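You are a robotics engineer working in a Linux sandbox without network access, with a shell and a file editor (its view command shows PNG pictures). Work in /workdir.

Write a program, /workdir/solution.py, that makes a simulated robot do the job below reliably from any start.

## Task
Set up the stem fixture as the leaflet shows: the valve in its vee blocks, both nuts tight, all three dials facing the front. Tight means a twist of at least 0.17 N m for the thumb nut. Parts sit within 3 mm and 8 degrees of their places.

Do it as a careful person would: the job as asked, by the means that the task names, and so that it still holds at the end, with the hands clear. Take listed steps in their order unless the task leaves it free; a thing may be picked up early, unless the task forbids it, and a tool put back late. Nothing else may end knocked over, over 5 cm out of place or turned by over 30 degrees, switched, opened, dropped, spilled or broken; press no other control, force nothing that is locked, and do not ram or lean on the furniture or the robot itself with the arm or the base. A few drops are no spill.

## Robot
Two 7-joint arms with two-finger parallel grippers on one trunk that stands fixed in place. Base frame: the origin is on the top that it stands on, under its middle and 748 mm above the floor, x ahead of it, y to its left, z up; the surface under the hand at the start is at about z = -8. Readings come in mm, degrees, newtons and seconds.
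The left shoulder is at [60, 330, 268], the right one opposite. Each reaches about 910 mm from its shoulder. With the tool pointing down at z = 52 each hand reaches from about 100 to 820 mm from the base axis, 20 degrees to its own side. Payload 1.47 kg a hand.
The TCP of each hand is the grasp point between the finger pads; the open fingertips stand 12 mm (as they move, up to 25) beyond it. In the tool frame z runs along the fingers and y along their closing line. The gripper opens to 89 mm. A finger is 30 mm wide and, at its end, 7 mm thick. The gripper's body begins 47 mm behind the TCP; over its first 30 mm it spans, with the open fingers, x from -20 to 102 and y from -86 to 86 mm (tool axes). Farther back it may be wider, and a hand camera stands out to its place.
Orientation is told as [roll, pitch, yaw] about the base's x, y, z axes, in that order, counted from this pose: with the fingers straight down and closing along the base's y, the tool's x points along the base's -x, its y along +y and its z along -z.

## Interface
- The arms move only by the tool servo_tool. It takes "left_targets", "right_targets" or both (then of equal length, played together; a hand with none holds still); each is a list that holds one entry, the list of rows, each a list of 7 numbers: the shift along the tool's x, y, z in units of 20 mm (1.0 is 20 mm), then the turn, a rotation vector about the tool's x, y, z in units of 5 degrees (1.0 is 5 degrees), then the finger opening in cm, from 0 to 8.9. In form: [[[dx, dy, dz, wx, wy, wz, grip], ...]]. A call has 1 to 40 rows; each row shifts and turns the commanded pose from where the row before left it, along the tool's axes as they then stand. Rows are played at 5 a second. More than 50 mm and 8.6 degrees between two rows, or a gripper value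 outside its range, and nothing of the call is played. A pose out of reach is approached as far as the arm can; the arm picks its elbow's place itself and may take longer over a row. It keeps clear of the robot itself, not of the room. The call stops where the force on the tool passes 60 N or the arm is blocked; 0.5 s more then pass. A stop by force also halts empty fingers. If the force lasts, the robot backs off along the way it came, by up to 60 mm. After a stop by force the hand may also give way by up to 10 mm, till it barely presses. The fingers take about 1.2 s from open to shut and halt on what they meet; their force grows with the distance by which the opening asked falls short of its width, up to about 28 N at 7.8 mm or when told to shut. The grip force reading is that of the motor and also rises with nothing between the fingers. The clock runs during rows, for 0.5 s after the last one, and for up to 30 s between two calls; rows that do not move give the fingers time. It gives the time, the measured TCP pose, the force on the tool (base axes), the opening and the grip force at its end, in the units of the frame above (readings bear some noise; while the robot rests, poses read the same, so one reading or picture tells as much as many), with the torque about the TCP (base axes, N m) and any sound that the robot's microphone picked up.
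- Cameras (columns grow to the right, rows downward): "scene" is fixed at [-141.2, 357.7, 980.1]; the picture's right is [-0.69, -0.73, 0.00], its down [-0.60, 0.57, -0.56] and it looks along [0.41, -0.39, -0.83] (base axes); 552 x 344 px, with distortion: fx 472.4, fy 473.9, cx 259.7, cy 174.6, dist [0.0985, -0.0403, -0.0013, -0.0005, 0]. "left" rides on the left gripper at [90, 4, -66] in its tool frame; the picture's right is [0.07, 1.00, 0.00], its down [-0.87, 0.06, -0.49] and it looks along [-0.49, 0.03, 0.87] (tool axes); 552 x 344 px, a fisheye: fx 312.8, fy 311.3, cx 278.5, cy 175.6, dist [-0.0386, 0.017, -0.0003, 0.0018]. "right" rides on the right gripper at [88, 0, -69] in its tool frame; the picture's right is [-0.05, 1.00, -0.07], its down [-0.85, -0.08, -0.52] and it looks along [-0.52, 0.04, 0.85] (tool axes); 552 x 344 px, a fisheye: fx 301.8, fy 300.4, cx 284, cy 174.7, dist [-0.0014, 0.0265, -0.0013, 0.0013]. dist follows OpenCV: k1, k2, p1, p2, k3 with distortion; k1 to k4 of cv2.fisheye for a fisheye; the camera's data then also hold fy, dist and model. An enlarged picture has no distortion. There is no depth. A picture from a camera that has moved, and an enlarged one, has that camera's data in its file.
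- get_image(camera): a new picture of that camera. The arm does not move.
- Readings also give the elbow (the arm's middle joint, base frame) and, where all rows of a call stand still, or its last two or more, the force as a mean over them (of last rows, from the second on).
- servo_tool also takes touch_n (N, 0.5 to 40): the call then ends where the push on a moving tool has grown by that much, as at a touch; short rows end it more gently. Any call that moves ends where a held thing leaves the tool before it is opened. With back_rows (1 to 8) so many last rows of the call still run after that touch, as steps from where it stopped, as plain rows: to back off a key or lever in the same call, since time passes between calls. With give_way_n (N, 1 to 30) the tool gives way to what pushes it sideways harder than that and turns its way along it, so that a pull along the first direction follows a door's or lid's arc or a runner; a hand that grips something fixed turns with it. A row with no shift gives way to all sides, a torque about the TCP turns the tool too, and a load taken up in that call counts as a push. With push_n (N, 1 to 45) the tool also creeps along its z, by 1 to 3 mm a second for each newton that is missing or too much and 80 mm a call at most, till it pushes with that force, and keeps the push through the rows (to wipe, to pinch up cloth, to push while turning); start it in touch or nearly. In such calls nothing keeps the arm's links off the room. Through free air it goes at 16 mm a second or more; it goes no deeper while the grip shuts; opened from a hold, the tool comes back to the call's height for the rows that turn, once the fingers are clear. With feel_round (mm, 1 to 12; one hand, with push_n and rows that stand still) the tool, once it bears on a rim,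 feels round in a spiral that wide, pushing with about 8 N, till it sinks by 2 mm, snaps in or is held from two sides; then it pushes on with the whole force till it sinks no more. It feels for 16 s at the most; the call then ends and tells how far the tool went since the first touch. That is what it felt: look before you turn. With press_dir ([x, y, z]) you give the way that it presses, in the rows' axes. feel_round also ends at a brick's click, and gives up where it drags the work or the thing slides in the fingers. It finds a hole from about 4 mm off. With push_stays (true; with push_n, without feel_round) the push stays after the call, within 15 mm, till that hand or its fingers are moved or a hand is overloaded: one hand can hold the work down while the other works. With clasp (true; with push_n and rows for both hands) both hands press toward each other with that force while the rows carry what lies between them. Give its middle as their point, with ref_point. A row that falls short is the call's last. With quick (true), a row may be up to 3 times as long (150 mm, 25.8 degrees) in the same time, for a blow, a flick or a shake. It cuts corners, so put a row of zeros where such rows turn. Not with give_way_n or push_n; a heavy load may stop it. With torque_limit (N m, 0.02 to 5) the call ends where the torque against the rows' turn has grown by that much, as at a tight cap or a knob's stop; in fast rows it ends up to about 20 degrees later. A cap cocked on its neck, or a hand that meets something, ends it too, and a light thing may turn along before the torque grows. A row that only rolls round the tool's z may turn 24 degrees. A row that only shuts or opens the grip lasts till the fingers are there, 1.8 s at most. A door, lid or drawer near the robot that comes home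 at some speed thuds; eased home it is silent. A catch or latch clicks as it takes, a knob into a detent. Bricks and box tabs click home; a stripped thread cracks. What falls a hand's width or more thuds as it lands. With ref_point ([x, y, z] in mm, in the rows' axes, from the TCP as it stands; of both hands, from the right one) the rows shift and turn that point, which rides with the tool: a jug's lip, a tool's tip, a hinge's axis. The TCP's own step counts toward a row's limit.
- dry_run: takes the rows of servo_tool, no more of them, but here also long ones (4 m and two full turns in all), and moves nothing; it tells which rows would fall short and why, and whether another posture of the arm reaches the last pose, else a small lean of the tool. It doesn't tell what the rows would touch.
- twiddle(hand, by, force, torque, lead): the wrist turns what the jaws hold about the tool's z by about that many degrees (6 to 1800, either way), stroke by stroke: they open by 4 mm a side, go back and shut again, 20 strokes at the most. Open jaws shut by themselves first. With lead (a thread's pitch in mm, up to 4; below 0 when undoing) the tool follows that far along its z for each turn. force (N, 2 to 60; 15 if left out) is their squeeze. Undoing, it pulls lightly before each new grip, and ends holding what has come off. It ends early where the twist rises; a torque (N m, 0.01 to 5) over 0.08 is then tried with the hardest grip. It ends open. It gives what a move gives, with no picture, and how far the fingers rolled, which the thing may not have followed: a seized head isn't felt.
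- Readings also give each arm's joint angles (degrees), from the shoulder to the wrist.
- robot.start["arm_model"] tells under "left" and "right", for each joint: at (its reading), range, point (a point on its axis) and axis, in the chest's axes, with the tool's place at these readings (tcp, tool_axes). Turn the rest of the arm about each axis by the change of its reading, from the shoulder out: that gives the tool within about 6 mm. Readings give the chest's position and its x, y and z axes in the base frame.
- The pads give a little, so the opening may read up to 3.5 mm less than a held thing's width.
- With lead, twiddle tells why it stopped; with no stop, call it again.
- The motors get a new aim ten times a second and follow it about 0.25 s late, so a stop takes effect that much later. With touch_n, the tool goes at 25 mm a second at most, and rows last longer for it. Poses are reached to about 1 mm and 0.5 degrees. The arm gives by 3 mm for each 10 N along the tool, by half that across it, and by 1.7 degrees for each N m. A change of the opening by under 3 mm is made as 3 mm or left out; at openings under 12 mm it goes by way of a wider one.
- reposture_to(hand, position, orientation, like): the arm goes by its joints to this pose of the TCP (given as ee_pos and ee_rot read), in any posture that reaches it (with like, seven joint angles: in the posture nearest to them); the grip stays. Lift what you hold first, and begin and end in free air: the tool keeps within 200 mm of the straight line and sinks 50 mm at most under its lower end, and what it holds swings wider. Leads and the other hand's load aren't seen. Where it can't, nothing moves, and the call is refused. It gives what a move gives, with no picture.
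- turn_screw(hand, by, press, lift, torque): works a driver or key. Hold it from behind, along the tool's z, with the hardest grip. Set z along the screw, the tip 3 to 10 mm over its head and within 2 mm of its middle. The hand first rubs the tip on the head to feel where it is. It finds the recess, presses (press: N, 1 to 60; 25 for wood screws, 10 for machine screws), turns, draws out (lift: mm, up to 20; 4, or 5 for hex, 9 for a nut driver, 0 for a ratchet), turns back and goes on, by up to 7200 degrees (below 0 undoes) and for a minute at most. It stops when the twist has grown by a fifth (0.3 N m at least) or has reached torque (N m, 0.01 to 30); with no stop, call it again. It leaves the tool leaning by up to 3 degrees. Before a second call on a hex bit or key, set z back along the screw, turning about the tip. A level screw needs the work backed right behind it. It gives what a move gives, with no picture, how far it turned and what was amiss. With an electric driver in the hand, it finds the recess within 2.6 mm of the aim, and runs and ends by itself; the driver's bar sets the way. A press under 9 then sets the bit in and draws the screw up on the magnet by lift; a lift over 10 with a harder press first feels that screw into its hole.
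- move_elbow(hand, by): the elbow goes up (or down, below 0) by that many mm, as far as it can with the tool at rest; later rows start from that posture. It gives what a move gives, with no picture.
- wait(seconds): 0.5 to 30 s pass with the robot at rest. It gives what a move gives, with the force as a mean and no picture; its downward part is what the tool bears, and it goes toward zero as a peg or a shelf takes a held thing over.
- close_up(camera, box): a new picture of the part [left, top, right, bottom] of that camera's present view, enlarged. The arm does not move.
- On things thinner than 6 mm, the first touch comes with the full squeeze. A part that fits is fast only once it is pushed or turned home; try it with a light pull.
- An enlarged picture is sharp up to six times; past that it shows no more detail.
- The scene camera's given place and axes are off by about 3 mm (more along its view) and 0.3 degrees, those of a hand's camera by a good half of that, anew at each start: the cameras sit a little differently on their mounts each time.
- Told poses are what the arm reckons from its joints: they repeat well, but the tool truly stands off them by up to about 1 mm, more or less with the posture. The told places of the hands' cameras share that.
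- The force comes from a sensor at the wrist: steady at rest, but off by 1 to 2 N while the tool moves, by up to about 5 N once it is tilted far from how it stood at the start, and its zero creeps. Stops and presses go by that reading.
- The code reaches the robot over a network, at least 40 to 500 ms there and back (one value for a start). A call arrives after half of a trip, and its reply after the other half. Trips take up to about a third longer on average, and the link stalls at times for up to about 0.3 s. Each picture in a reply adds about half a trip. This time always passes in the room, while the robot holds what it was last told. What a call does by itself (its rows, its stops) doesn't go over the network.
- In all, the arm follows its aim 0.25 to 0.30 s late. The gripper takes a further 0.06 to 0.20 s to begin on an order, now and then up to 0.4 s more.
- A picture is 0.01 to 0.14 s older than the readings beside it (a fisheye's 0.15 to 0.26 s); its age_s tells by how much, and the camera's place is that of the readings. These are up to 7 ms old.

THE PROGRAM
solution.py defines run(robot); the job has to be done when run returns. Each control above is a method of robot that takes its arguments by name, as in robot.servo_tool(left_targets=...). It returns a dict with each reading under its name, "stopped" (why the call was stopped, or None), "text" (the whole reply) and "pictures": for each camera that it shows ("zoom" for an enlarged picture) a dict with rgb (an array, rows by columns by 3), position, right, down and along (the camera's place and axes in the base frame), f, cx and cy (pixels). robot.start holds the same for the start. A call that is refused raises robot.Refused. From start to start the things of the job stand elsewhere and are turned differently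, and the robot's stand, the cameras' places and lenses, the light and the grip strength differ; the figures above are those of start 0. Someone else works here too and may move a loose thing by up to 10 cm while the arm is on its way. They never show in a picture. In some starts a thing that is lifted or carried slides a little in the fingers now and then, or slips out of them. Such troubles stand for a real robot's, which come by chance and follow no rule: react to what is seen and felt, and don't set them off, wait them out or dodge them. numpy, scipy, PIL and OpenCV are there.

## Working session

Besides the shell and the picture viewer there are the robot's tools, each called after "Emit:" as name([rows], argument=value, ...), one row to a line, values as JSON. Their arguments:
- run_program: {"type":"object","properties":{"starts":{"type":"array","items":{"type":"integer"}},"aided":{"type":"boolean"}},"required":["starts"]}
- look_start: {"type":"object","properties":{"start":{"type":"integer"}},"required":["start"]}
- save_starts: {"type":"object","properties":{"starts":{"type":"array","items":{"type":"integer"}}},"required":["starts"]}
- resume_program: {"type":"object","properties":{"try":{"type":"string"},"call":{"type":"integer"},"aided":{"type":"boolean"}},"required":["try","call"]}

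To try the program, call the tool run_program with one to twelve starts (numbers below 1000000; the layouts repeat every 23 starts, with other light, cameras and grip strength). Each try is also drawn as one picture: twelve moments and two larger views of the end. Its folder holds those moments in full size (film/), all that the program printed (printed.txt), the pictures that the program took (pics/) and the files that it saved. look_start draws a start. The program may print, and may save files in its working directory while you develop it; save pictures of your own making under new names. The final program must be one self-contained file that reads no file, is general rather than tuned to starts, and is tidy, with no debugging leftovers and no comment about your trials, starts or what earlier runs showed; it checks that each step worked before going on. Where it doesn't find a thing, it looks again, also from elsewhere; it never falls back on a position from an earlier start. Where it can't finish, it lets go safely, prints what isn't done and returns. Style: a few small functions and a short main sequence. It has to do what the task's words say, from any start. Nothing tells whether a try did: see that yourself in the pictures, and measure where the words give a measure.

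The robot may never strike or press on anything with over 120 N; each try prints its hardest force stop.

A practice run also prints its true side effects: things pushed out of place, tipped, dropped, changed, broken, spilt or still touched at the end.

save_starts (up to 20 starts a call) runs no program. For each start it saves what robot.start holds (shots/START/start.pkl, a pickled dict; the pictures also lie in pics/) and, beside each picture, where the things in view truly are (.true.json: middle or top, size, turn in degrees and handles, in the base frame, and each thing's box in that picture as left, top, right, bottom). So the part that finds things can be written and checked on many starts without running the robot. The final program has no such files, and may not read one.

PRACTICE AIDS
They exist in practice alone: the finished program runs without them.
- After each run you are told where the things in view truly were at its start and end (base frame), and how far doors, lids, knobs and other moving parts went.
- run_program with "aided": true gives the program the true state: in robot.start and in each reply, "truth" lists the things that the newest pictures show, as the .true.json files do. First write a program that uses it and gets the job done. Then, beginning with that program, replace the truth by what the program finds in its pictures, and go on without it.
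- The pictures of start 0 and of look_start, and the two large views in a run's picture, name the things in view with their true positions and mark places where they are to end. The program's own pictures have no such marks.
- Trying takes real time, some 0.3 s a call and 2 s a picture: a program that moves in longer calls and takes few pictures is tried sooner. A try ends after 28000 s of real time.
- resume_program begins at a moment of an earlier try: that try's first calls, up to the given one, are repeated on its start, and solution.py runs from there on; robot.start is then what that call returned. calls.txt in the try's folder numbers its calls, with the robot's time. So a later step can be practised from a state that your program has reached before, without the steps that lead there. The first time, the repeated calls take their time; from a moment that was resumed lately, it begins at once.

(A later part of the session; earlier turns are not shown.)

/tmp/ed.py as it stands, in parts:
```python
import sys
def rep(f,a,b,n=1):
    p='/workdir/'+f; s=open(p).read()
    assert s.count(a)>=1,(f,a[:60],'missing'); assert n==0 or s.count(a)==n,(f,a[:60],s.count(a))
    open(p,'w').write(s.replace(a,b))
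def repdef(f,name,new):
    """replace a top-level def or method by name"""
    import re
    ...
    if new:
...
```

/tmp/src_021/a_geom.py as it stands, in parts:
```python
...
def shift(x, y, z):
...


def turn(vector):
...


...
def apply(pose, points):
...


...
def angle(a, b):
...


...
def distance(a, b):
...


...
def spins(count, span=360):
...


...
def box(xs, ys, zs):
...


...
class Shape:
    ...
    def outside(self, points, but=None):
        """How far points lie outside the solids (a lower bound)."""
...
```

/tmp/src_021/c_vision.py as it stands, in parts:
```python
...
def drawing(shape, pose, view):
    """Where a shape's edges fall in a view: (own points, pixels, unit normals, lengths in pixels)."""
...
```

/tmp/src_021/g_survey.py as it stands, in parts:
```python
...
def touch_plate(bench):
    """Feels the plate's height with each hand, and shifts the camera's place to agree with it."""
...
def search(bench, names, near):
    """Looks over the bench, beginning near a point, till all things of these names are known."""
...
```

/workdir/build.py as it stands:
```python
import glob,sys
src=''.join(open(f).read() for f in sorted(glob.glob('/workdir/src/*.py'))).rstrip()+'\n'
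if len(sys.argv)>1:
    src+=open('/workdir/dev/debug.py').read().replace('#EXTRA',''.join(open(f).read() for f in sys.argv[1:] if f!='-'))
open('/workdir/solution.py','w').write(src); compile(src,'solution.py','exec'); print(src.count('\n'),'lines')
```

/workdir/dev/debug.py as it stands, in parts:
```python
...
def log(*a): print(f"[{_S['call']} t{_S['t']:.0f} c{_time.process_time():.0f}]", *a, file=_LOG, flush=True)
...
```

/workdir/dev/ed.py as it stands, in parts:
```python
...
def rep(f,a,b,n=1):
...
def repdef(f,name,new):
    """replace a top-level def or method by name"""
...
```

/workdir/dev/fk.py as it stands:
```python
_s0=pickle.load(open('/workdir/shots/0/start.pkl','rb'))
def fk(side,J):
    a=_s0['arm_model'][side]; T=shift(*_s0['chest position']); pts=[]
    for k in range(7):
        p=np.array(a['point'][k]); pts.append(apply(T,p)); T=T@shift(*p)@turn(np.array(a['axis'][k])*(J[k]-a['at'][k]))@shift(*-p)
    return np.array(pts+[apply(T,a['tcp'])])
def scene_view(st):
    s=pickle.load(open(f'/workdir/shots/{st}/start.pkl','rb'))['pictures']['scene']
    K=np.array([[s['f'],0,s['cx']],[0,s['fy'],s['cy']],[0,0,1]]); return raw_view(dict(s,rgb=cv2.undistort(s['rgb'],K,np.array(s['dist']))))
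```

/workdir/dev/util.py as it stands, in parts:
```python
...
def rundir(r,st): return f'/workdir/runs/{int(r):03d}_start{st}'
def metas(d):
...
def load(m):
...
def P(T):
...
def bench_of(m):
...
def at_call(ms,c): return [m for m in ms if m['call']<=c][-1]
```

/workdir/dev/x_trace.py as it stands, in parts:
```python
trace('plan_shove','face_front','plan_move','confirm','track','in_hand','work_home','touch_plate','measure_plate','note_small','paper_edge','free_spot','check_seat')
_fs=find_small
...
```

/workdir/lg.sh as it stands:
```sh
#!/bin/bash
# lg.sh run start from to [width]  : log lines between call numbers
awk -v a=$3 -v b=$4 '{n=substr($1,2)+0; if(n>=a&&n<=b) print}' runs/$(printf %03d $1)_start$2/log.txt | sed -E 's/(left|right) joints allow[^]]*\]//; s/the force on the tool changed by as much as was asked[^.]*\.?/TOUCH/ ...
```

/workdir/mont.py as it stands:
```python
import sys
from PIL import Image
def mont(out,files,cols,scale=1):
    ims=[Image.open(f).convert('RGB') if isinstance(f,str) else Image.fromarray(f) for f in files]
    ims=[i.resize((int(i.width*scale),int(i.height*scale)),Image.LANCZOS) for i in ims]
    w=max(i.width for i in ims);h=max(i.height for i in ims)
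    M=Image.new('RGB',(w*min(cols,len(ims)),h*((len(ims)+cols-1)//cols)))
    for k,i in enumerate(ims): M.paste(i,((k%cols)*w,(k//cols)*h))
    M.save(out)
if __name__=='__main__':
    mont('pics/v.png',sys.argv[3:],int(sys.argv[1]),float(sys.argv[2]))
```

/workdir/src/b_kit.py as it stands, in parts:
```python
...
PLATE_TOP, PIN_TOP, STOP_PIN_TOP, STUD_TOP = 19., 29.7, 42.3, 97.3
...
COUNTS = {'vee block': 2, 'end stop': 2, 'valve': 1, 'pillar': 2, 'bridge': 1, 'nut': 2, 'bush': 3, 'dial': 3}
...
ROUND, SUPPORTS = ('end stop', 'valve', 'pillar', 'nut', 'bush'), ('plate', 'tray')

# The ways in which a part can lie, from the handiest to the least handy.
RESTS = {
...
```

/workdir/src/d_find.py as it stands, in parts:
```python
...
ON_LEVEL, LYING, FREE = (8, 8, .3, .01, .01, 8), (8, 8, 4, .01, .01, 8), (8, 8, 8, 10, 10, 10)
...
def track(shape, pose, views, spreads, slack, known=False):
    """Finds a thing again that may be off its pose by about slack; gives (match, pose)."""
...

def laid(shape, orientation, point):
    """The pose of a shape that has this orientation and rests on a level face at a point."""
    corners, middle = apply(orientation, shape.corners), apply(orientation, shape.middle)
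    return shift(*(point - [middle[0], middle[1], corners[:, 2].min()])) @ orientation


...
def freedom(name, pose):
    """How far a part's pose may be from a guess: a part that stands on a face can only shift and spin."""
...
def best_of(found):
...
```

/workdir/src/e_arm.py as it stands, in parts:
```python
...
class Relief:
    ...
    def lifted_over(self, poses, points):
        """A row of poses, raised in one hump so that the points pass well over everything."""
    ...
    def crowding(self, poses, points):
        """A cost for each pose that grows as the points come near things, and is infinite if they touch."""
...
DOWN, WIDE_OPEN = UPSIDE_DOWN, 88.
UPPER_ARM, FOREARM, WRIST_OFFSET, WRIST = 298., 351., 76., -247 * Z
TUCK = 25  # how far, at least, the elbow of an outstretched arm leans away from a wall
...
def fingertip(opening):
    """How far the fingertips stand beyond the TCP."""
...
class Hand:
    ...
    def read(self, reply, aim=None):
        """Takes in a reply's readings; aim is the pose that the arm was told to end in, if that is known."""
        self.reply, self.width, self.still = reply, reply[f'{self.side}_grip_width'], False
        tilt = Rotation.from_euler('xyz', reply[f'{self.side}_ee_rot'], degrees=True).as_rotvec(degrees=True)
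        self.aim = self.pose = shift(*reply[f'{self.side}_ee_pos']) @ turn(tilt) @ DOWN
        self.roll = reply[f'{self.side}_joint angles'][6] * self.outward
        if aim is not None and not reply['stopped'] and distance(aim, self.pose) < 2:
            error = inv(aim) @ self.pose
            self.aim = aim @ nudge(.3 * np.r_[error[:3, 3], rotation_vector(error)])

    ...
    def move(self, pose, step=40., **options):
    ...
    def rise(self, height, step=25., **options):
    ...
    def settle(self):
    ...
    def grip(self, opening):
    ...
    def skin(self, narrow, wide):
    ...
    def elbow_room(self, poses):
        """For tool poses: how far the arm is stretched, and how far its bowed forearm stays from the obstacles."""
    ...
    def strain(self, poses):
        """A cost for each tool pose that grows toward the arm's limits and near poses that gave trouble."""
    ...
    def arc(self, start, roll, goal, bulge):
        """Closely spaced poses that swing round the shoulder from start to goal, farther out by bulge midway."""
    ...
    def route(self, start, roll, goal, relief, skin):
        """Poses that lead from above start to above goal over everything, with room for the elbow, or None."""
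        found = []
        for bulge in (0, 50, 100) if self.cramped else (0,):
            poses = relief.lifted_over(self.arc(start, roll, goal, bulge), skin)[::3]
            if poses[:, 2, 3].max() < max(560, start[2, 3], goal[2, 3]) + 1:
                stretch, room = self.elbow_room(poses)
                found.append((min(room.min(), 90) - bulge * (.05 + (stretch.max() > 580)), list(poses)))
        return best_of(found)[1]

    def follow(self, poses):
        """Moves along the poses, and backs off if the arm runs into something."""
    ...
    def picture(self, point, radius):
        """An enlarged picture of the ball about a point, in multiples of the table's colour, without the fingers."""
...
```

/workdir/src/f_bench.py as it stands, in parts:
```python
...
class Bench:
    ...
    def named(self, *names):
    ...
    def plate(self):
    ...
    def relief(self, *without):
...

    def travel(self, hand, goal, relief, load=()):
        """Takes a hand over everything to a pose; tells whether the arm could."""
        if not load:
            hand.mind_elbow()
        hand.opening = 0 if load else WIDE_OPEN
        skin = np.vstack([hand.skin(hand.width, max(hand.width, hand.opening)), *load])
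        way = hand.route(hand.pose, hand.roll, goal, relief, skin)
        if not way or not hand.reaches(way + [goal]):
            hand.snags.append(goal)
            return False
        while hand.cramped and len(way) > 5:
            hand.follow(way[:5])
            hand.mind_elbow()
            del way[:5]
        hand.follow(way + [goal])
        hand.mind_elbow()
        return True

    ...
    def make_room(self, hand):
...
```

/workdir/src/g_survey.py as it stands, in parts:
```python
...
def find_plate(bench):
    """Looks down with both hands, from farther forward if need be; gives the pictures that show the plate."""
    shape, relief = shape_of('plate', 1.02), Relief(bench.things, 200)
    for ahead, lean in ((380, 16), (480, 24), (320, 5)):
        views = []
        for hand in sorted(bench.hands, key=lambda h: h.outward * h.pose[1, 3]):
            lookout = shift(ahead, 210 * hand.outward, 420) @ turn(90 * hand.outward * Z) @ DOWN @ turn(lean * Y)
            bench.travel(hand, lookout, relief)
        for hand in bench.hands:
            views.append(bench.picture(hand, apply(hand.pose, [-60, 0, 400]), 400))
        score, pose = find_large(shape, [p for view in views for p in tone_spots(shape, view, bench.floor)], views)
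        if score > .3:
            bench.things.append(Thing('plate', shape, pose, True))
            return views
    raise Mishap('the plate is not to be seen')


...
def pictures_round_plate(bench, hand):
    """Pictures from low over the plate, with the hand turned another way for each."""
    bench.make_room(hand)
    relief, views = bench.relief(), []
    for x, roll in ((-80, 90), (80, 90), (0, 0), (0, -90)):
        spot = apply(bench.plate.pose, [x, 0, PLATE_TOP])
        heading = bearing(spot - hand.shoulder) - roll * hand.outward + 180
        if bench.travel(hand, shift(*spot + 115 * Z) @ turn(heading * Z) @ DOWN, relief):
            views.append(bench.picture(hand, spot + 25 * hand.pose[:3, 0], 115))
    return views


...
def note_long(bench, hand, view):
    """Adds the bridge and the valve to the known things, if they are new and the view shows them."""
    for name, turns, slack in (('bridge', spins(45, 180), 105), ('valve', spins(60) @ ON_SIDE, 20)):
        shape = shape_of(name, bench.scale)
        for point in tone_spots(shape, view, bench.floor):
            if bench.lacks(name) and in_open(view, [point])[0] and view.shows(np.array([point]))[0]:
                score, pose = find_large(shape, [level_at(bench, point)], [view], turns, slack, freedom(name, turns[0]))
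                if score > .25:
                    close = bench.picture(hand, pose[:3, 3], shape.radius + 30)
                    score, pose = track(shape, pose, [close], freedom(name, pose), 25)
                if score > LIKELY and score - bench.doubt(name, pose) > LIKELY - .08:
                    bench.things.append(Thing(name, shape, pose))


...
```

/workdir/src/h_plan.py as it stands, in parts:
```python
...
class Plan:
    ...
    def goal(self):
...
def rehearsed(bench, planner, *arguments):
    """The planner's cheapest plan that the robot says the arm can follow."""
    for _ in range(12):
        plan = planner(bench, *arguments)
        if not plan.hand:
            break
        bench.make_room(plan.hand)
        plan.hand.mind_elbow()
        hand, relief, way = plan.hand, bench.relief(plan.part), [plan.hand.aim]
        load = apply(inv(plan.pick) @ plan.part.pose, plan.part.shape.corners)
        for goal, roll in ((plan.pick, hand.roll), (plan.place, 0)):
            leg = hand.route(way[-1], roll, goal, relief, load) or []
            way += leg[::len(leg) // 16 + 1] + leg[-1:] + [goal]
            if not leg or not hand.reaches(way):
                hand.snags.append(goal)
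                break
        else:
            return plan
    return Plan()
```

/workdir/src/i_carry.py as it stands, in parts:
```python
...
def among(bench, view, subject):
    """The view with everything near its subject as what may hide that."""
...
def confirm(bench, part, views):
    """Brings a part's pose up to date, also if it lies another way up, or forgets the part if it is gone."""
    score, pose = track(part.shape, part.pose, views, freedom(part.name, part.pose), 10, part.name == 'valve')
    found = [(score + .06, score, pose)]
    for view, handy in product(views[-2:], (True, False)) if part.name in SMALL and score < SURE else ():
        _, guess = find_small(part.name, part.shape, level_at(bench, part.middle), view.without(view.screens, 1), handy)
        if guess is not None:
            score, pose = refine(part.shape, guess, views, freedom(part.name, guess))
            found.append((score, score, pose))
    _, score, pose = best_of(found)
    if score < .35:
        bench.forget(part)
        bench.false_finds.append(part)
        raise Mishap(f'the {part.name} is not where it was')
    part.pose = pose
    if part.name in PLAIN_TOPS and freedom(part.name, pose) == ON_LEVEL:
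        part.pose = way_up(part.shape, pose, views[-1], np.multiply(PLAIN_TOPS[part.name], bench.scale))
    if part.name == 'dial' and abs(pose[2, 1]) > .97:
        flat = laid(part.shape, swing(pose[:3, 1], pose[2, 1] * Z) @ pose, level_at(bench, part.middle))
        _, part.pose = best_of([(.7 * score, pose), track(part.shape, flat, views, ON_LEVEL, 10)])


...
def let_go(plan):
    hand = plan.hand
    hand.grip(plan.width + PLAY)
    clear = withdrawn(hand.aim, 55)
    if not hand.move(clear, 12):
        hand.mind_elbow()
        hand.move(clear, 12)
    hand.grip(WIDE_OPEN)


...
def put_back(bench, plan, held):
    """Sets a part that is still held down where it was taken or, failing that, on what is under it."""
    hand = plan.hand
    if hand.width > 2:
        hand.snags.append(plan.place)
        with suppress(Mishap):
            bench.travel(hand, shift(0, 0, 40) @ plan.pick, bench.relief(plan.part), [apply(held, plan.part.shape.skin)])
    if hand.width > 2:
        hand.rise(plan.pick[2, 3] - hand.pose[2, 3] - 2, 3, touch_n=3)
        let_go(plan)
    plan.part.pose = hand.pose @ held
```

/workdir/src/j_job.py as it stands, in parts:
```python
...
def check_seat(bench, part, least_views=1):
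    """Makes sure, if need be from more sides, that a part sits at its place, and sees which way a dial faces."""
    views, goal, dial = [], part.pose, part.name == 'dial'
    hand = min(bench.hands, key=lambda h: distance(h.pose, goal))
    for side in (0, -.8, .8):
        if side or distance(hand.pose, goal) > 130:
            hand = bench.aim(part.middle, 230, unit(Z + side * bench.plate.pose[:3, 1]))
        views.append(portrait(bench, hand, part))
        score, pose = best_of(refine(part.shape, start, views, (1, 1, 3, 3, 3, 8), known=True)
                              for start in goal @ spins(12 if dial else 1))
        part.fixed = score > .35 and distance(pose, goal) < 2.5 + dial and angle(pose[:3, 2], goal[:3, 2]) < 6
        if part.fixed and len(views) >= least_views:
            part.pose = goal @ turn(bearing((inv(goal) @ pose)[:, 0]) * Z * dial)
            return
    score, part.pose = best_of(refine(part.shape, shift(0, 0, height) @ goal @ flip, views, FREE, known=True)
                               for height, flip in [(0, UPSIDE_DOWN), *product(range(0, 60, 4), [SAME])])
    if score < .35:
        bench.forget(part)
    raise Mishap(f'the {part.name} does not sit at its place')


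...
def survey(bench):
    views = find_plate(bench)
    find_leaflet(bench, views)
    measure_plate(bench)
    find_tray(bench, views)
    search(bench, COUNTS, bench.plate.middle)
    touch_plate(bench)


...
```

```bash
cd /workdir && J=1 ./lg.sh 23 34 755 780 300 | grep -Ev 'refine|plan_move| err |track| pic '; ./lg.sh 23 31 118 140 200 | grep -Ev 'refine|plan_move| err | pic |move_elbow'
```

```text
[755] . l 4 [273. -4.2 50.8] [0 38 100] F [1.2 -1.1 -1.6] w 34.4 J [79 3 -21 152 125 17 -143] 
[757] in_hand [[8.67 dial(273.8 -8.7 27.0|x60 z90/-30) left 37.01 (885.1 143.2 29.3|x-4 z143/-4) (274.0 -3.4 29.3|x-80 z142/-80)] v111 (-10.6 0.0 22.4|x-133 z67/-56)] -> [(-10.9 0.2 21.7|x-133 z67/-56) True]
[758] . l 1 [274.9 -3.9 50.7] [0 38 100] F [1.1 -0.9 -1.8] w 34.4 J [79 3 -21 152 124 17 -143] 
[759] . l 10 {'touch_n': 3.5} [274.2 -4. 31.3] [0 38 100] F [1.2 -0.8 -0.8] w 34.4 J [84 8 -27 151 129 21 -147] @10 TOUCH
[760] . l 1 [274.2 -4.1 31.2] [0 38 100] F [1.3 -1. -1.1] w 46.5 J [84 8 -27 151 129 21 -147] 
[761] . l 5 [274.6 -4.4 85.9] [0 38 100] F [1.2 -0.9 -1.4] w 46.5 J [84 -5 -25 153 113 11 -130] 
[762] . l 1 [274.7 -4.4 86.1] [0 38 100] F [1.1 -0.9 -1.2] w 87.9 J [84 -5 -25 153 113 11 -130] 
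[764] confirm [dial(274.2 -8.7 6.0|x55 z90/-35) [v112]] -> None
[764] free_spot [dial(274.2 -8.7 6.0|x55 z90/-35)] -> [320. -40. -2.8]
[766] . l 5 [300.3 56.4 216.8] [-5 30 96] F [1. -0.9 -1.2] w 87.9 J [42 -38 1 161 29 33 -61] 
[767] . l 5 [305.8 81.5 262.6] [-7 26 94] F [1. -0.9 -1. ] w 87.9 J [37 -43 2 156 21 46 -58] the left forearm leant on something, up to 28 N @4 the arm was blocked (forearm on something outside); the commanded pose is now the measured one
[768] . l 2 [300. 56.3 216.2] [-6 30 96] F [1. -0.7 -1.2] w 87.9 J [42 -38 2 162 29 33 -61] 
[768] MISHAP @4 the arm was blocked (forearm on something outside); the commanded pose is now the measured one
[768] free_spot [dial(274.2 -8.7 6.0|x55 z90/-35)] -> [320. -40. -2.8]
[770] . l 5 [301.9 72.9 268.9] [-6 27 94] F [1.2 -0.8 -1.1] w 87.9 J [33 -43 6 155 26 48 -60] the left forearm leant on something, up to 57 N hardest press of base, trunk or arm so far: 57 N @4 the arm was blocked (forearm on something outside); the commanded pose is now the measured one
[771] . l 2 [299.9 56.2 216.3] [-6 29 96] F [1.2 -0.9 -0.9] w 87.9 J [38 -38 6 161 33 34 -63] hardest press of base, trunk or arm so far: 57 N
[771] MISHAP @4 the arm was blocked (forearm on something outside); the commanded pose is now the measured one
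[771] free_spot [dial(274.2 -8.7 6.0|x55 z90/-35)] -> [320. -40. -2.8]
[773] . l 5 [312.2 120.7 347.2] [-8 21 92] F [1. -0.8 -1. ] w 87.9 J [29 -46 2 141 15 67 -60] hardest press of base, trunk or arm so far: 57 N
[774] . l 5 [309.3 195. 477.4] [-6 10 89] F [1.2 -0.9 -1.3] w 87.9 J [28 -38 -3 111 5 97 -64] hardest press of base, trunk or arm so far: 57 N
[775] . l 5 [288.4 258.9 608.3] [-2 1 86] F [0.7 -0.5 -0.7] w 87.9 J [28 -19 -7 66 -2 131 -73] hardest press of base, trunk or arm so far: 57 N
[776] . l move_elbow {'by': 300} [288.6 259.2 607.8] [-1 1 86] F [1.1 -1. -1. ] w 87.9 J [28 -18 -7 65 -2 131 -73] left hand out of reach, approached as far as the arm can: row 1 hardest press of base, trunk or arm so far: 57 N
[777] . l 2 [282.4 270.1 607.8] [0 0 85] F [1.1 -0.9 -0.9] w 87.9 J [28 -18 -7 65 -3 134 -76] hardest press of base, trunk or arm so far: 57 N
[778] . l move_elbow {'by': 300} [282.6 270. 607.8] [0 0 85] F [1.1 -0.9 -0.9] w 87.9 J [28 -18 -7 65 -3 134 -76] left hand out of reach, approached as far as the arm can: row 1 hardest press of base, trunk or arm so far: 57 N
[780] . r 23 [255.1 -7.5 149.1] [2 1 -120] F [0.6 1.3 0.6] w 87.9 J [-2 -24 60 143 25 51 -20] hardest press of base, trunk or arm so far: 57 N
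[118] . l 31 [158.6 602.6 328.7] [0 0 170] F [0.5 -0.7 0.5] w 88.4 
[122] . r 26 [193.7 16.2 81.6] [0 0 -125] F [0. 0.3 0.2] w 88.4 
[124] track [(195.2 16.2 10.7|x55 z0/-86) [v34] [8 8 0.30 0.01 0.01 8] 10 False] -> [0.87 (194.7 15.4 10.7|x55 z0/29)]
[124] confirm [vee block(194.7 15.4 10.7|x55 z0/29) [v34]] -> None
[125] . r 1 [193.6 16.2 81.5] [0 0 -125] F [0.1 0. 0.2] w 49.2 
[126] . r 1 [194.2 15.2 76.4] [0 0 -125] F [-0.1 0.2 0.2] w 49.2 
[127] . r 12 {'touch_n': 4} [194.3 15.5 31.8] [0 0 -126] F [0.2 0.3 -0.1] w 49.2 
[128] . r 1 [194. 15.3 31.5] [0 0 -126] F [0.1 0.2 0.1] w 0.0 
[129] . r 1 [194. 15.2 31.5] [0 0 -126] F [0. 0.1 0.1] w 49.2 
[130] . r 5 [194.2 14.9 86.5] [0 0 -126] F [0.2 0.2 0.1] w 49.2 
[131] . r 1 [194.2 14.9 86.3] [0 0 -126] F [0.1 0. 0.1] w 88.4 
[131] MISHAP the fingers did not get hold of the vee block
[133] . r 26 [159.4 -603.4 326.3] [0 0 -170] F [0.3 0.2 -0.1] w 88.4 
[137] . l 24 [195. 15.5 83.1] [0 0 54] F [0.8 -0.6 0.4] w 88.4 
[139] track [(194.7 15.4 10.7|x55 z0/29) [v35] [8 8 0.30 0.01 0.01 8] 10 False] -> [0.01 (202.8 23.4 10.7|x58 z0/34)]
[139] MISHAP the vee block is not where it was
```

```bash
cd /workdir && cat > /tmp/t.py <<'E'
exec(open('/workdir/dev/util.py').read()); exec(open('/workdir/dev/fk.py').read())
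import re
ms=metas(rundir(23,34)); b=bench_of(at_call(ms,764)); h=b.hands[0]
print([(t.name,P(t.pose)) for t in h.obstacles], P(b.plate.pose))
wall=b.named('wall')[0]; leaf=b.named('leaflet')[0]
print(apply(leaf.pose,leaf.shape.corners))
def pose(p,r): return shift(*p)@turn(Rotation.from_euler('xyz',r,degrees=True).as_rotvec(degrees=True))@DOWN
for p,r,J in (([305.8,81.5,262.6],[-7,26,94],[37,-43,2,156,21,46,-58]),([301.9,72.9,268.9],[-6,27,94],[33,-43,6,155,26,48,-60]),([312.2,120.7,347.2],[-8,21,92],[29,-46,2,141,15,67,-60]),([309.3,195,477.4],[-6,10,89],[28,-38,-3,111,5,97,-64])):
    T=pose(p,r); pts=fk('left',J); print(h.elbow_room(np.array([T]))); print(pts); print(wall.shape.outside(apply(inv(wall.pose),pts)), leaf.shape.outside(apply(inv(leaf.pose),pts)))
E
python3 /tmp/t.py; ls runs/023_start34/film | head -20; sed -n 765,772p runs/023_start34/calls.txt | cut -c1-200; cat runs/023_start34/printed.txt | tail -5
```

```text
[('leaflet', '(597.7 199.6 -8.1|x-4 z0/-34)'), ('wall', '(597.7 199.6 -8.1|x-4 z0/-34)'), ('hand', '(159.3 -602.6 328.0|x10 z180/-170)'), ('work', '(578.2 -36.5 -2.8|x-4 z0/-34)')] (578.2 -36.5 -2.8|x-4 z0/-34)
[[384.23 215.82  -8.06]
 [395.8  368.55 257.24]
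 [811.24 183.47  -8.06]
 [822.82 336.2  257.24]
 [412.13 415.69  -8.06]
 [813.78 385.25  -8.06]]
(array([260.24]), array([27.03]))
[[ 60.1  329.9  268.  ]
 [ 60.1  329.9  268.  ]
 [-99.51 450.17 482.36]
 [-69.93 425.59 518.13]
 [201.51 211.92 455.6 ]
 [201.51 211.92 455.6 ]
 [281.82 142.25 393.1 ]
 [303.96  79.35 258.96]]
[165.74 165.74  57.87  80.15 272.7  272.7  336.1  397.14] [326.52 326.52 493.31 459.34 247.15 247.15 270.81 256.61]
(array([265.3]), array([26.58]))
[[  60.1   329.9   268.  ]
 [  60.1   329.9   268.  ]
 [-107.51  438.75  482.36]
 [ -78.44  413.32  517.96]
 [ 199.23  206.27  460.75]
 [ 199.23  206.27  460.75]
 [ 280.    138.53  396.73]
 [ 299.85   73.74  263.14]]
[165.74 165.74  69.87  93.02 278.51 278.51 339.94 403.05] [326.52 326.52 499.65 466.07 254.76 254.76 275.96 263.81]
(array([332.61]), array([29.75]))
[[  60.1   329.9   268.  ]
 [  60.1   329.9   268.  ]
 [-124.26  432.1   471.61]
 [ -93.24  412.8   509.34]
 [ 206.25  235.84  556.58]
 [ 206.25  235.84  556.58]
 [ 287.71  172.14  489.38]
 [ 311.65  120.7   350.74]]
[165.74 165.74  77.77  94.66 248.49 248.49 305.85 355.34] [326.52 326.52 515.71 480.96 276.68 276.68 292.76 266.29]
(array([469.17]), array([56.94]))
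[[ 60.1  329.9  268.  ]
 [ 60.1  329.9  268.  ]
 [-99.19 414.6  498.96]
 [-61.38 397.61 531.23]
 [215.94 270.79 705.15]
 [215.94 270.79 705.15]
 [293.4  220.51 623.41]
 [308.94 193.38 476.91]]
[165.74 165.74  93.32 107.4  212.9  212.9  257.19 283.07] [326.52 326.52 487.48 446.54 320.15 320.15 317.63 266.79]
00_0s.png
01_46s.png
02_93s.png
03_148s.png
04_233s.png
05_368s.png
06_604s.png
07_807s.png
08_1036s.png
09_1277s.png
10_1581s.png
11_1898s.png
765 1699.7 s dry_run
766 1701.9 s servo_tool
767 1703.5 s servo_tool
768 1704.8 s servo_tool
769 1707.1 s dry_run
770 1709.5 s servo_tool
771 1710.8 s servo_tool
772 1713.2 s dry_run
cpu 156 wall 1792 pics 126 MB 299
```

```bash
cd /workdir && cat >> /tmp/t.py <<'E'
print('----')
S=pose([274.7,-4.4,86.1],[0,38,100]); rel=b.relief()
for bulge in (0,50,100,150):
    ps=rel.lifted_over(h.arc(S,-130,h.berth,bulge),h.skin(88,88))[::3]; st,room=h.elbow_room(ps); print(bulge,st.round(),room.round())
E
python3 /tmp/t.py | sed -n '/----/,$p'
```

```text
----
0 [198. 198. 203. 213. 227. 244. 265. 287. 310. 335. 361. 387. 414. 441. 468. 496. 523. 550. 578. 605. 607.] [122.  91.  67.  49.  37.  30.  27.  27.  28.  31.  35.  40.  45.  51.  57.  63.  74. 112. 135. 134. 135.]
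50 [198. 206. 217. 233. 251. 272. 293. 316. 339. 363. 387. 411. 435. 460. 484. 508. 533. 557. 582. 607. 607.] [122.  97.  78.  64.  56.  50.  47.  47.  47.  49.  51.  54.  58.  62.  66.  71.  91. 123. 139. 136. 135.]
100 [198. 213. 232. 253. 277. 300. 325. 349. 372. 395. 417. 439. 460. 481. 502. 523. 544. 565. 587. 609. 607.] [122. 103.  89.  80.  74.  71.  70.  69.  69.  70.  71.  72.  73.  75.  77.  83. 110. 134. 142. 137. 135.]
150 [198. 221. 247. 274. 303. 331. 358. 383. 408. 430. 451. 471. 489. 506. 523. 540. 556. 574. 592. 611. 607.] [122. 108. 100.  95.  93.  92.  92.  93.  93.  93.  92.  92.  91.  90.  93. 112. 130. 145. 145. 138. 135.]
```

```bash
cd /workdir && cp -r src /tmp/src_023 && cat > /tmp/e.py <<'E'
exec(open('/workdir/dev/ed.py').read())
rep('e_arm',"""        for bulge in (0, 50, 100) if self.cramped else (0,):""","""        for bulge in (0, 50, 100, 150) if self.cramped else (0,):""")
rep('e_arm',"""                found.append((min(room.min(), 90) - bulge * (.05 + (stretch.max() > 580)), list(poses)))""",
"""                overstretched = stretch.max() > max(570, stretch[0], stretch[-1]) + 10
                found.append((min(room.min(), 90) - bulge * (.05 + overstretched), list(poses)))""")
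rep('e_arm',"""        self.roll = reply[f'{self.side}_joint angles'][6] * self.outward
""","""        self.joints = np.array(reply[f'{self.side}_joint angles'])
        self.roll = self.joints[6] * self.outward
""")
repdef('e_arm','mind_elbow','''    def reposture(self, like):
        """Takes the posture nearest to these joint angles, with the tool back where it is."""
        place, tilt = self.reply[f'{self.side}_ee_pos'], self.reply[f'{self.side}_ee_rot']
        with suppress(self.robot.Refused):
            self.read(self.robot.reposture_to(hand=self.side, position=place, orientation=tilt, like=list(map(float, like))))

    def mind_elbow(self):
        """Brings the elbow back up if it has sagged; beside a wall, tucks that of an outstretched arm inward."""
        reach = apply(self.pose, WRIST) - self.shoulder
        normal = np.cross(reach, self.reply[f'{self.side}_elbow'] - self.shoulder)
        if self.cramped and self.joints[1] > 35:
            if self.joints[2] > -TUCK:
                self.reposture(self.joints + np.array([.4, 0, -1, 0, 1, 0, 0]) * (self.joints[2] + TUCK + 15))
        elif angle(normal, np.cross(reach, Z)) > (5 if self.cramped and normal[2] * self.outward > 0 else 32):
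            with suppress(self.robot.Refused):
                self.read(self.robot.move_elbow(hand=self.side, by=300), self.aim)
''')
rep('f_bench','''    def travel(self, hand, goal, relief, load=()):
        """Takes a hand over everything to a pose; tells whether the arm could."""
        if not load:
            hand.mind_elbow()
''','''    def limber(self, hand):
        """Sees to a free arm's posture; a wound-up shoulder is turned back where the upper arm stands upright."""
        if abs(hand.joints[2]) > 100:
            upright = shift(*hand.shoulder) @ turn(-35 * hand.outward * Z) @ shift(479, 0, 63) @ turn(180 * Z) @ DOWN
            if way := hand.route(hand.pose, hand.roll, upright, self.relief(), hand.skin(0, WIDE_OPEN)):
                hand.follow(way + [upright])
                hand.reposture([35, 0, 0, 100, 0, 80, 0])
        hand.mind_elbow()

    def travel(self, hand, goal, relief, load=()):
        """Takes a hand over everything to a pose; tells whether the arm could."""
        if not load:
            self.limber(hand)
''')
rep('h_plan',"        plan.hand.mind_elbow()\n","        bench.limber(plan.hand)\n")
rep('g_survey',"""            bench.travel(hand, lookout, relief)
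""","""            with suppress(Mishap):
                bench.travel(hand, lookout, relief)
""")
rep('g_survey',"""        if bench.travel(hand, shift(*spot + 115 * Z) @ turn(heading * Z) @ DOWN, relief):
            views.append(bench.picture(hand, spot + 25 * hand.pose[:3, 0], 115))
""","""        with suppress(Mishap):
            bench.make_room(hand)
            if bench.travel(hand, shift(*spot + 115 * Z) @ turn(heading * Z) @ DOWN, relief):
                views.append(bench.picture(hand, spot + 25 * hand.pose[:3, 0], 115))
""")
rep('g_survey','''for each."""
    bench.make_room(hand)
''','''for each."""
''')
repdef('g_survey','touch_plate','''def touch_plate(bench, hand):
    """How much higher than thought a hand feels the plate, or None."""
    spots = bench.plate.pose @ np.array([shift(x, y, PLATE_TOP * bench.scale) for x, y, _ in
                                         box([0, -20, 20, -60, 60, -90, 90], [0, -32, 32], [0])])
    poses = np.vstack([spot @ spins(4) @ DOWN @ shift(0, 0, -fingertip(0)) for spot in spots])
    relief, gap = bench.relief(), None
    pose = poses[(relief.crowding(shift(0, 0, 5) @ poses, hand.skin(0, 0)) + hand.strain(poses)).argmin()]
    bench.make_room(hand)
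    if bench.travel(hand, shift(0, 0, 100) @ pose, relief):
        hand.grip(0)
        if hand.move(shift(0, 0, 7) @ pose, touch_n=6) and not hand.rise(-14, 1, touch_n=3):
            hand.settle()
            gap = hand.pose[2, 3] - pose[2, 3]
        hand.rise(100)
    return gap


def settle_heights(bench):
    """Shifts the cameras' places and all known things to agree with the height at which the plate is felt."""
    gaps = []
    for hand in sorted(bench.hands, key=lambda h: h.parked):
        with suppress(Mishap):
            if (gap := touch_plate(bench, hand)) is not None:
                gaps.append(gap)
                hand.mount_error = inv(hand.mount) @ shift(0, 0, -gap) @ hand.mount @ hand.mount_error
    lift = np.mean(gaps or [0])
    bench.floor += lift
    for thing in bench.named(*SUPPORTS, *COUNTS):
        thing.pose = shift(0, 0, lift) @ thing.pose
''')
rep('j_job',"    touch_plate(bench)\n","    settle_heights(bench)\n")
rep('b_kit',"""# The ways in which a part can lie""","""# How well a close picture of each part usually matches its drawing.
USUAL_MATCH = {'vee block': .8, 'end stop': .65, 'valve': .5, 'pillar': .68, 'bridge': .8, 'nut': .65, 'bush': .72, 'dial': .57}

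# The ways in which a part can lie""")
rep('j_job',"    for side in (0, -.8, .8):\n","    for side, leeway in ((0, .15), (-.8, .22), (.8, .3)):\n")
rep('j_job',"""        part.fixed = score > .35 and distance(pose, goal) < 2.5 + dial and angle(pose[:3, 2], goal[:3, 2]) < 6
""","""        in_place = distance(pose, goal) < 2.5 + dial and angle(pose[:3, 2], goal[:3, 2]) < 6
        part.fixed = in_place and score > max(.35, USUAL_MATCH[part.name] - leeway)
""")
rep('d_find','''def laid(shape''','''def look_alikes(name, pose):
    """A pose and those that may be mistaken for it: the bridge looks much the same when shifted along itself."""
    return [pose @ shift(x, 0, 0) for x in (range(-100, 101, 20) if name == 'bridge' else [0])]


def laid(shape''')
rep('i_carry',"""    score, pose = track(part.shape, part.pose, views, freedom(part.name, part.pose), 10, part.name == 'valve')
""","""    score, pose = best_of(track(part.shape, start, views, freedom(part.name, start), 10, part.name == 'valve')
                          for start in look_alikes(part.name, part.pose))
""")
rep('g_survey',"""                    score, pose = track(shape, pose, [close], freedom(name, pose), 25)
""","""                    score, pose = best_of(track(shape, start, [close], freedom(name, pose), 25)
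                                          for start in look_alikes(name, pose))
""")
E
python3 /tmp/e.py; cat dev/debug.py dev/x_trace.py | head -150
cat > /tmp/t.py <<'E'
exec(open('/workdir/dev/util.py').read())
import re
for d in sorted(glob.glob('runs/02[13]_start*')):
    ms=metas(d)
    for line in open(d+'/log.txt'):
        m=re.search(r'confirm \[ ?bridge.*\[v(\d+)\]',line)
        if m:
            mm=ms[int(m[1])]; b=bench_of(mm); part=b.named('bridge')[0]; v=among(b,load(mm),part)
            r=[track(part.shape,s,[v],ON_LEVEL,10) for s in look_alikes('bridge',part.pose)]
            print(d[5:],' '.join('%.2f@%.0f'%(s,(inv(part.pose)@p)[0,3]) for s,p in r))
E
python3 /tmp/t.py
```

```text
# ================= DEBUG HARNESS (not part of the final program)
import pickle as _pk, time as _time, traceback as _tb, os as _os, resource as _rs
np.set_printoptions(precision=1, suppress=True, linewidth=220)
_LOG = open('log.txt', 'w'); _VIEWS = open('views.pkl', 'wb'); _S = dict(n=0, call=0, t=0, truth={}, bench=None, last=None)
def log(*a): print(f"[{_S['call']} t{_S['t']:.0f} c{_time.process_time():.0f}]", *a, file=_LOG, flush=True)
def P(T):
    if T is None: return None
    return '(%.1f %.1f %.1f|x%.0f z%.0f/%.0f)' % (*T[:3, 3], bearing(T[:3, 0]), angle(T[:3, 2], Z), bearing(T[:3, 2]))
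class _Spy:
    def __init__(s, r): s._r = r; s.start = r.start; s.Refused = r.Refused
    def __getattr__(s, k):
        f = getattr(s._r, k)
        def g(**kw):
            _S['call'] += 1
            if _S['t'] - s.start['t'] > _LIM['time'] or _os.path.exists('/workdir/STOP'): raise _Cut('time')
            try: r = f(**kw)
            except s.Refused as e:
                log('  REFUSED', k, e); raise
            _S['t'] = r.get('t', _S['t']); _S['last'] = r
            if k in ('servo_tool', 'twiddle', 'reposture_to', 'move_elbow'):
                side = kw.get('hand') or ('left' if 'left_targets' in kw else 'right')
                o = {a: np.round(b, 2).tolist() for a, b in kw.items() if 'targets' not in a and a != 'hand'}
                n = len(kw[side + '_targets'][0]) if k == 'servo_tool' else k
                extra = [l for l in r['text'].split('\n') if l.strip() and not l.startswith(('t:', 'left_', 'right_', 'chest', 'truth', 'left joints', 'right joints', 'stops so far'))]
                log('  .', side[0], n, o or '', np.array(r[side + '_ee_pos']), np.round(r[side + '_ee_rot']).astype(int), 'F', np.array(r[side + '_wrist_force']),
                    'w', r[side + '_grip_width'], 'J', np.round(r[side + '_joint angles']).astype(int), ' '.join(extra)[:420])
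            if k == 'dry_run' and 'every row is in reach' not in r['text']: log('  dry', r['text'][:330].replace('\n', ' '))
            return r
        return g
_pic = Hand.picture
def _picture(self, point, radius):
    v = _pic(self, point, radius); b = _S['bench']; v.n = _S['n']
    _pk.dump(dict(n=v.n, call=_S['call'], side=self.side, pose=v.pose, focal=v.focal, centre=v.centre, colour=self.table_colour, mask=cv2.imencode('.png', np.uint8(v.image[..., 3]))[1],
                  tool=self.pose, width=self.width, mount=self.mount, mount_error=self.mount_error, point=point, radius=radius, truth=_S['last'].get('truth'), floor=b.floor, scale=b.scale,
                  caller='/'.join(f.name for f in _tb.extract_stack()[-5:-1]), things=[(t.name, t.pose, t.fixed) for t in b.things]), _VIEWS); _VIEWS.flush()
    log('  pic', v.n, self.side, np.array(point), round(radius), 'f', round(v.focal)); _S['n'] += 1
    return v
Hand.picture = _picture
_init = Bench.__init__
def _binit(self, robot): _S['bench'] = self; _init(self, robot)
Bench.__init__ = _binit
_minit = Mishap.__init__
_LIM = dict(mishaps=9, time=3000)
class _Cut(Exception): pass
def _mi(self, *a):
    log('MISHAP', *a); _minit(self, *a); _LIM['mishaps'] -= 1
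    if _LIM['mishaps'] < 0: raise _Cut('too many mishaps')
Mishap.__init__ = _mi
def _show(x):
    if isinstance(x, np.ndarray): return P(x) if x.shape == (4, 4) else str(x) if x.size < 9 else f'<{x.shape}>'
    if isinstance(x, Thing): return x.name + P(x.pose)
    if isinstance(x, Hand): return x.side
    if isinstance(x, View): return f"v{getattr(x, 'n', '')}"
    if isinstance(x, (Bench, Shape, Relief)): return ''
    if isinstance(x, (list, tuple)): return '[' + ' '.join(_show(y) for y in x[:6]) + ']'
    if isinstance(x, (float, np.floating)): return '%.2f' % x
    if hasattr(x, '__dataclass_fields__'): return _show(list(vars(x).values()))
    return str(x)[:60]
def trace(*names):
    def wrap(f):
        def g(*a, **k):
            t = _time.process_time(); r = f(*a, **k)
            log(f.__name__, _show(a), '->', _show(r), 'cpu %.1f' % (_time.process_time() - t)); return r
        return g
    for n in names:
        if n in globals(): globals()[n] = wrap(globals()[n])
#EXTRA
_fit, _survey = fit, survey
def fit(bench, name, x, z):
    k = [s[:2] for s in _STEPS].index((name, x))
    _pk.dump(dict(k=k, start=_S['start'], floor=bench.floor, scale=bench.scale, things=[(t.name, t.pose, t.fixed, t.shape.radius / shape_of(t.name, 1.).radius) for t in bench.things[3:]],
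                  hands=[{a: getattr(h, a) for a in ('mount', 'mount_error', 'table_colour', 'snags', 'opening')} for h in bench.hands]), open(f"ck{_S['call']}.pkl", 'wb'))
    log('STEP', k, name, x); _fit(bench, name, x, z)
_STEPS = list(STEPS)
def survey(bench):
    ck = _S.get('ck')
    if not ck: return _survey(bench)
    bench.floor, bench.scale = ck['floor'], ck['scale']
    bench.things += [Thing(n, shape_of(n, round(s, 3)), T, f) for n, T, f, s in ck['things']]
    for h, d in zip(bench.hands, ck['hands']): vars(h).update({k: v for k, v in d.items() if k != 'parked'})
    class _F: start = _pk.load(open('/workdir/shots/0/start.pkl', 'rb'))
    for h in bench.hands: h.body = Hand(_F, h.side).body
    bench.share_room()
_run = run
def run(robot):
    t = _time.time(); robot = _Spy(robot)
    if robot.start['t'] > 5:
        ck = _S['ck'] = _pk.load(open(open('/workdir/resume.txt').read().strip(), 'rb')); del STEPS[:ck['k']]
        robot.start = {**robot.start, **ck['start']}
    _S['start'] = {k: robot.start[k] for k in ('arm_model', 'chest position')}
    _S['start']['pictures'] = {k: dict(v, rgb=np.zeros((344, 552, 0))) for k, v in robot.start['pictures'].items()}
    try: _run(robot)
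    except _Cut as e: print('CUT', e)
    except Exception:
        log(_tb.format_exc()); print(_tb.format_exc()[-700:])
trace('plan_shove','face_front','plan_move','confirm','track','in_hand','work_home','touch_plate','measure_plate','note_small','paper_edge','free_spot','check_seat')
_fs=find_small
def find_small(name, shape, point, view, handy):
    r=_fs(name, shape, point, view, handy)
    if r[0]>.3: log('    small',name,handy,_show(r))
    return r
_df=drift_of
def drift_of(bench, base, view):
    r=_df(bench, base, view); log('drift',(r@base.pose-base.pose)[:3,3],'%.2f'%rotation_vector(r)[2]); return r
_rf=refine
def refine(*a,**k):
    r=_rf(*a,**k); c=[f.name for f in _tb.extract_stack()[-4:-1]]
    if 'in_hand' in c or 'check_seat' in c: log('    refine','in_hand' if 'in_hand' in c else 'seat','%.2f'%r[0],'shift',(r[1]-a[1])[:3,3],'turn',rotation_vector(r[1]@inv(a[1])))
    return r
_pl=Hand.play
def _play(self, poses, **o):
    r=_pl(self, poses, **o)
    if r and not o and len(poses)>1: log('    err',(self.pose-poses[-1])[:3,3])
    return r
Hand.play=_play
021_start11 0.62@-86 0.61@-84 0.64@-44 0.66@-42 0.78@-1 0.78@0 0.61@7 0.58@28 0.63@43 0.46@67 0.44@85
021_start23 0.62@-101 0.64@-82 0.68@-44 0.71@-42 0.82@-1 0.82@-1 0.82@-1 0.64@41 0.64@44 0.46@68 0.44@87
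021_start24 0.38@-87 0.45@-68 0.61@-44 0.60@-41 0.79@1 0.78@1 0.79@1 0.69@42 0.61@59 0.62@82 0.67@87
021_start27 0.66@-87 0.58@-84 0.59@-58 0.68@-42 0.83@-1 0.84@-1 0.84@-1 0.63@44 0.62@44 0.51@64 0.42@87
021_start28 0.63@-87 0.60@-83 0.68@-44 0.67@-42 0.80@-1 0.80@-1 0.79@0 0.64@43 0.64@43 0.47@67 0.45@85
021_start30 0.59@-89 0.57@-67 0.66@-43 0.66@-43 0.83@0 0.83@0 0.84@0 0.65@47 0.64@47 0.55@64 0.44@89
021_start34 0.64@-87 0.63@-81 0.67@-44 0.68@-42 0.76@-2 0.76@-2 0.60@9 0.60@40 0.49@59 0.47@67 0.43@86
021_start35 0.35@-88 0.41@-69 0.56@-45 0.56@-41 0.72@-2 0.73@0 0.70@1 0.64@41 0.58@61 0.61@83 0.60@103
021_start37 0.44@-87 0.47@-68 0.62@-44 0.63@-44 0.61@-8 0.83@0 0.82@0 0.69@43 0.68@46 0.64@83 0.64@89
021_start43 0.39@-88 0.39@-69 0.59@-45 0.60@-29 0.85@-0 0.85@-0 0.86@-0 0.68@43 0.67@46 0.62@85 0.65@87
023_start25 0.58@-101 0.59@-66 0.65@-47 0.66@-44 0.78@-2 0.79@-2 0.76@1 0.61@43 0.62@46 0.47@66 0.44@90
023_start26 0.71@-87 0.73@-86 0.84@-44 0.84@-44 0.60@-29 0.66@-0 0.55@6 0.49@42 0.48@43 0.31@82 0.26@86
023_start29 0.62@-87 0.61@-85 0.58@-58 0.66@-43 0.80@-1 0.78@-2 0.60@8 0.59@42 0.62@42 0.46@66 0.44@84
023_start31 0.41@-88 0.47@-67 0.64@-46 0.59@-46 0.86@-1 0.86@-1 0.66@18 0.72@42 0.61@58 0.63@83 0.68@87
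023_start33 0.41@-87 0.46@-69 0.63@-45 0.64@-45 0.86@0 0.86@0 0.86@0 0.70@44 0.34@59 0.64@80 0.66@90
023_start34 0.64@-87 0.65@-84 0.67@-45 0.67@-42 0.75@-2 0.76@-2 0.61@9 0.60@40 0.49@59 0.47@67 0.43@85
023_start36 0.49@-99 0.49@-84 0.61@-45 0.63@-41 0.62@-14 0.77@1 0.75@1 0.66@42 0.65@45 0.63@66 0.63@89
023_start38 0.64@-85 0.64@-85 0.60@-58 0.66@-42 0.79@-1 0.79@-1 0.77@1 0.61@41 0.62@44 0.47@69 0.44@86
023_start38 0.65@-86 0.61@-83 0.67@-44 0.67@-42 0.80@-1 0.79@-1 0.76@1 0.59@44 0.62@44 0.47@67 0.42@86
023_start39 0.45@-89 0.52@-67 0.63@-47 0.63@-47 0.81@-0 0.81@-0 0.81@-0 0.70@45 0.70@48 0.62@69 0.68@93
```

```bash
cd /workdir && python3 build.py dev/x_trace.py && python3 -c "
import ast;ast.parse(open('solution.py').read())" && ls STOP 2>/dev/null; df -h /workdir | tail -1
```

```text
1974 lines
/dev/vda        252G  5.4G   76G   7% /
```

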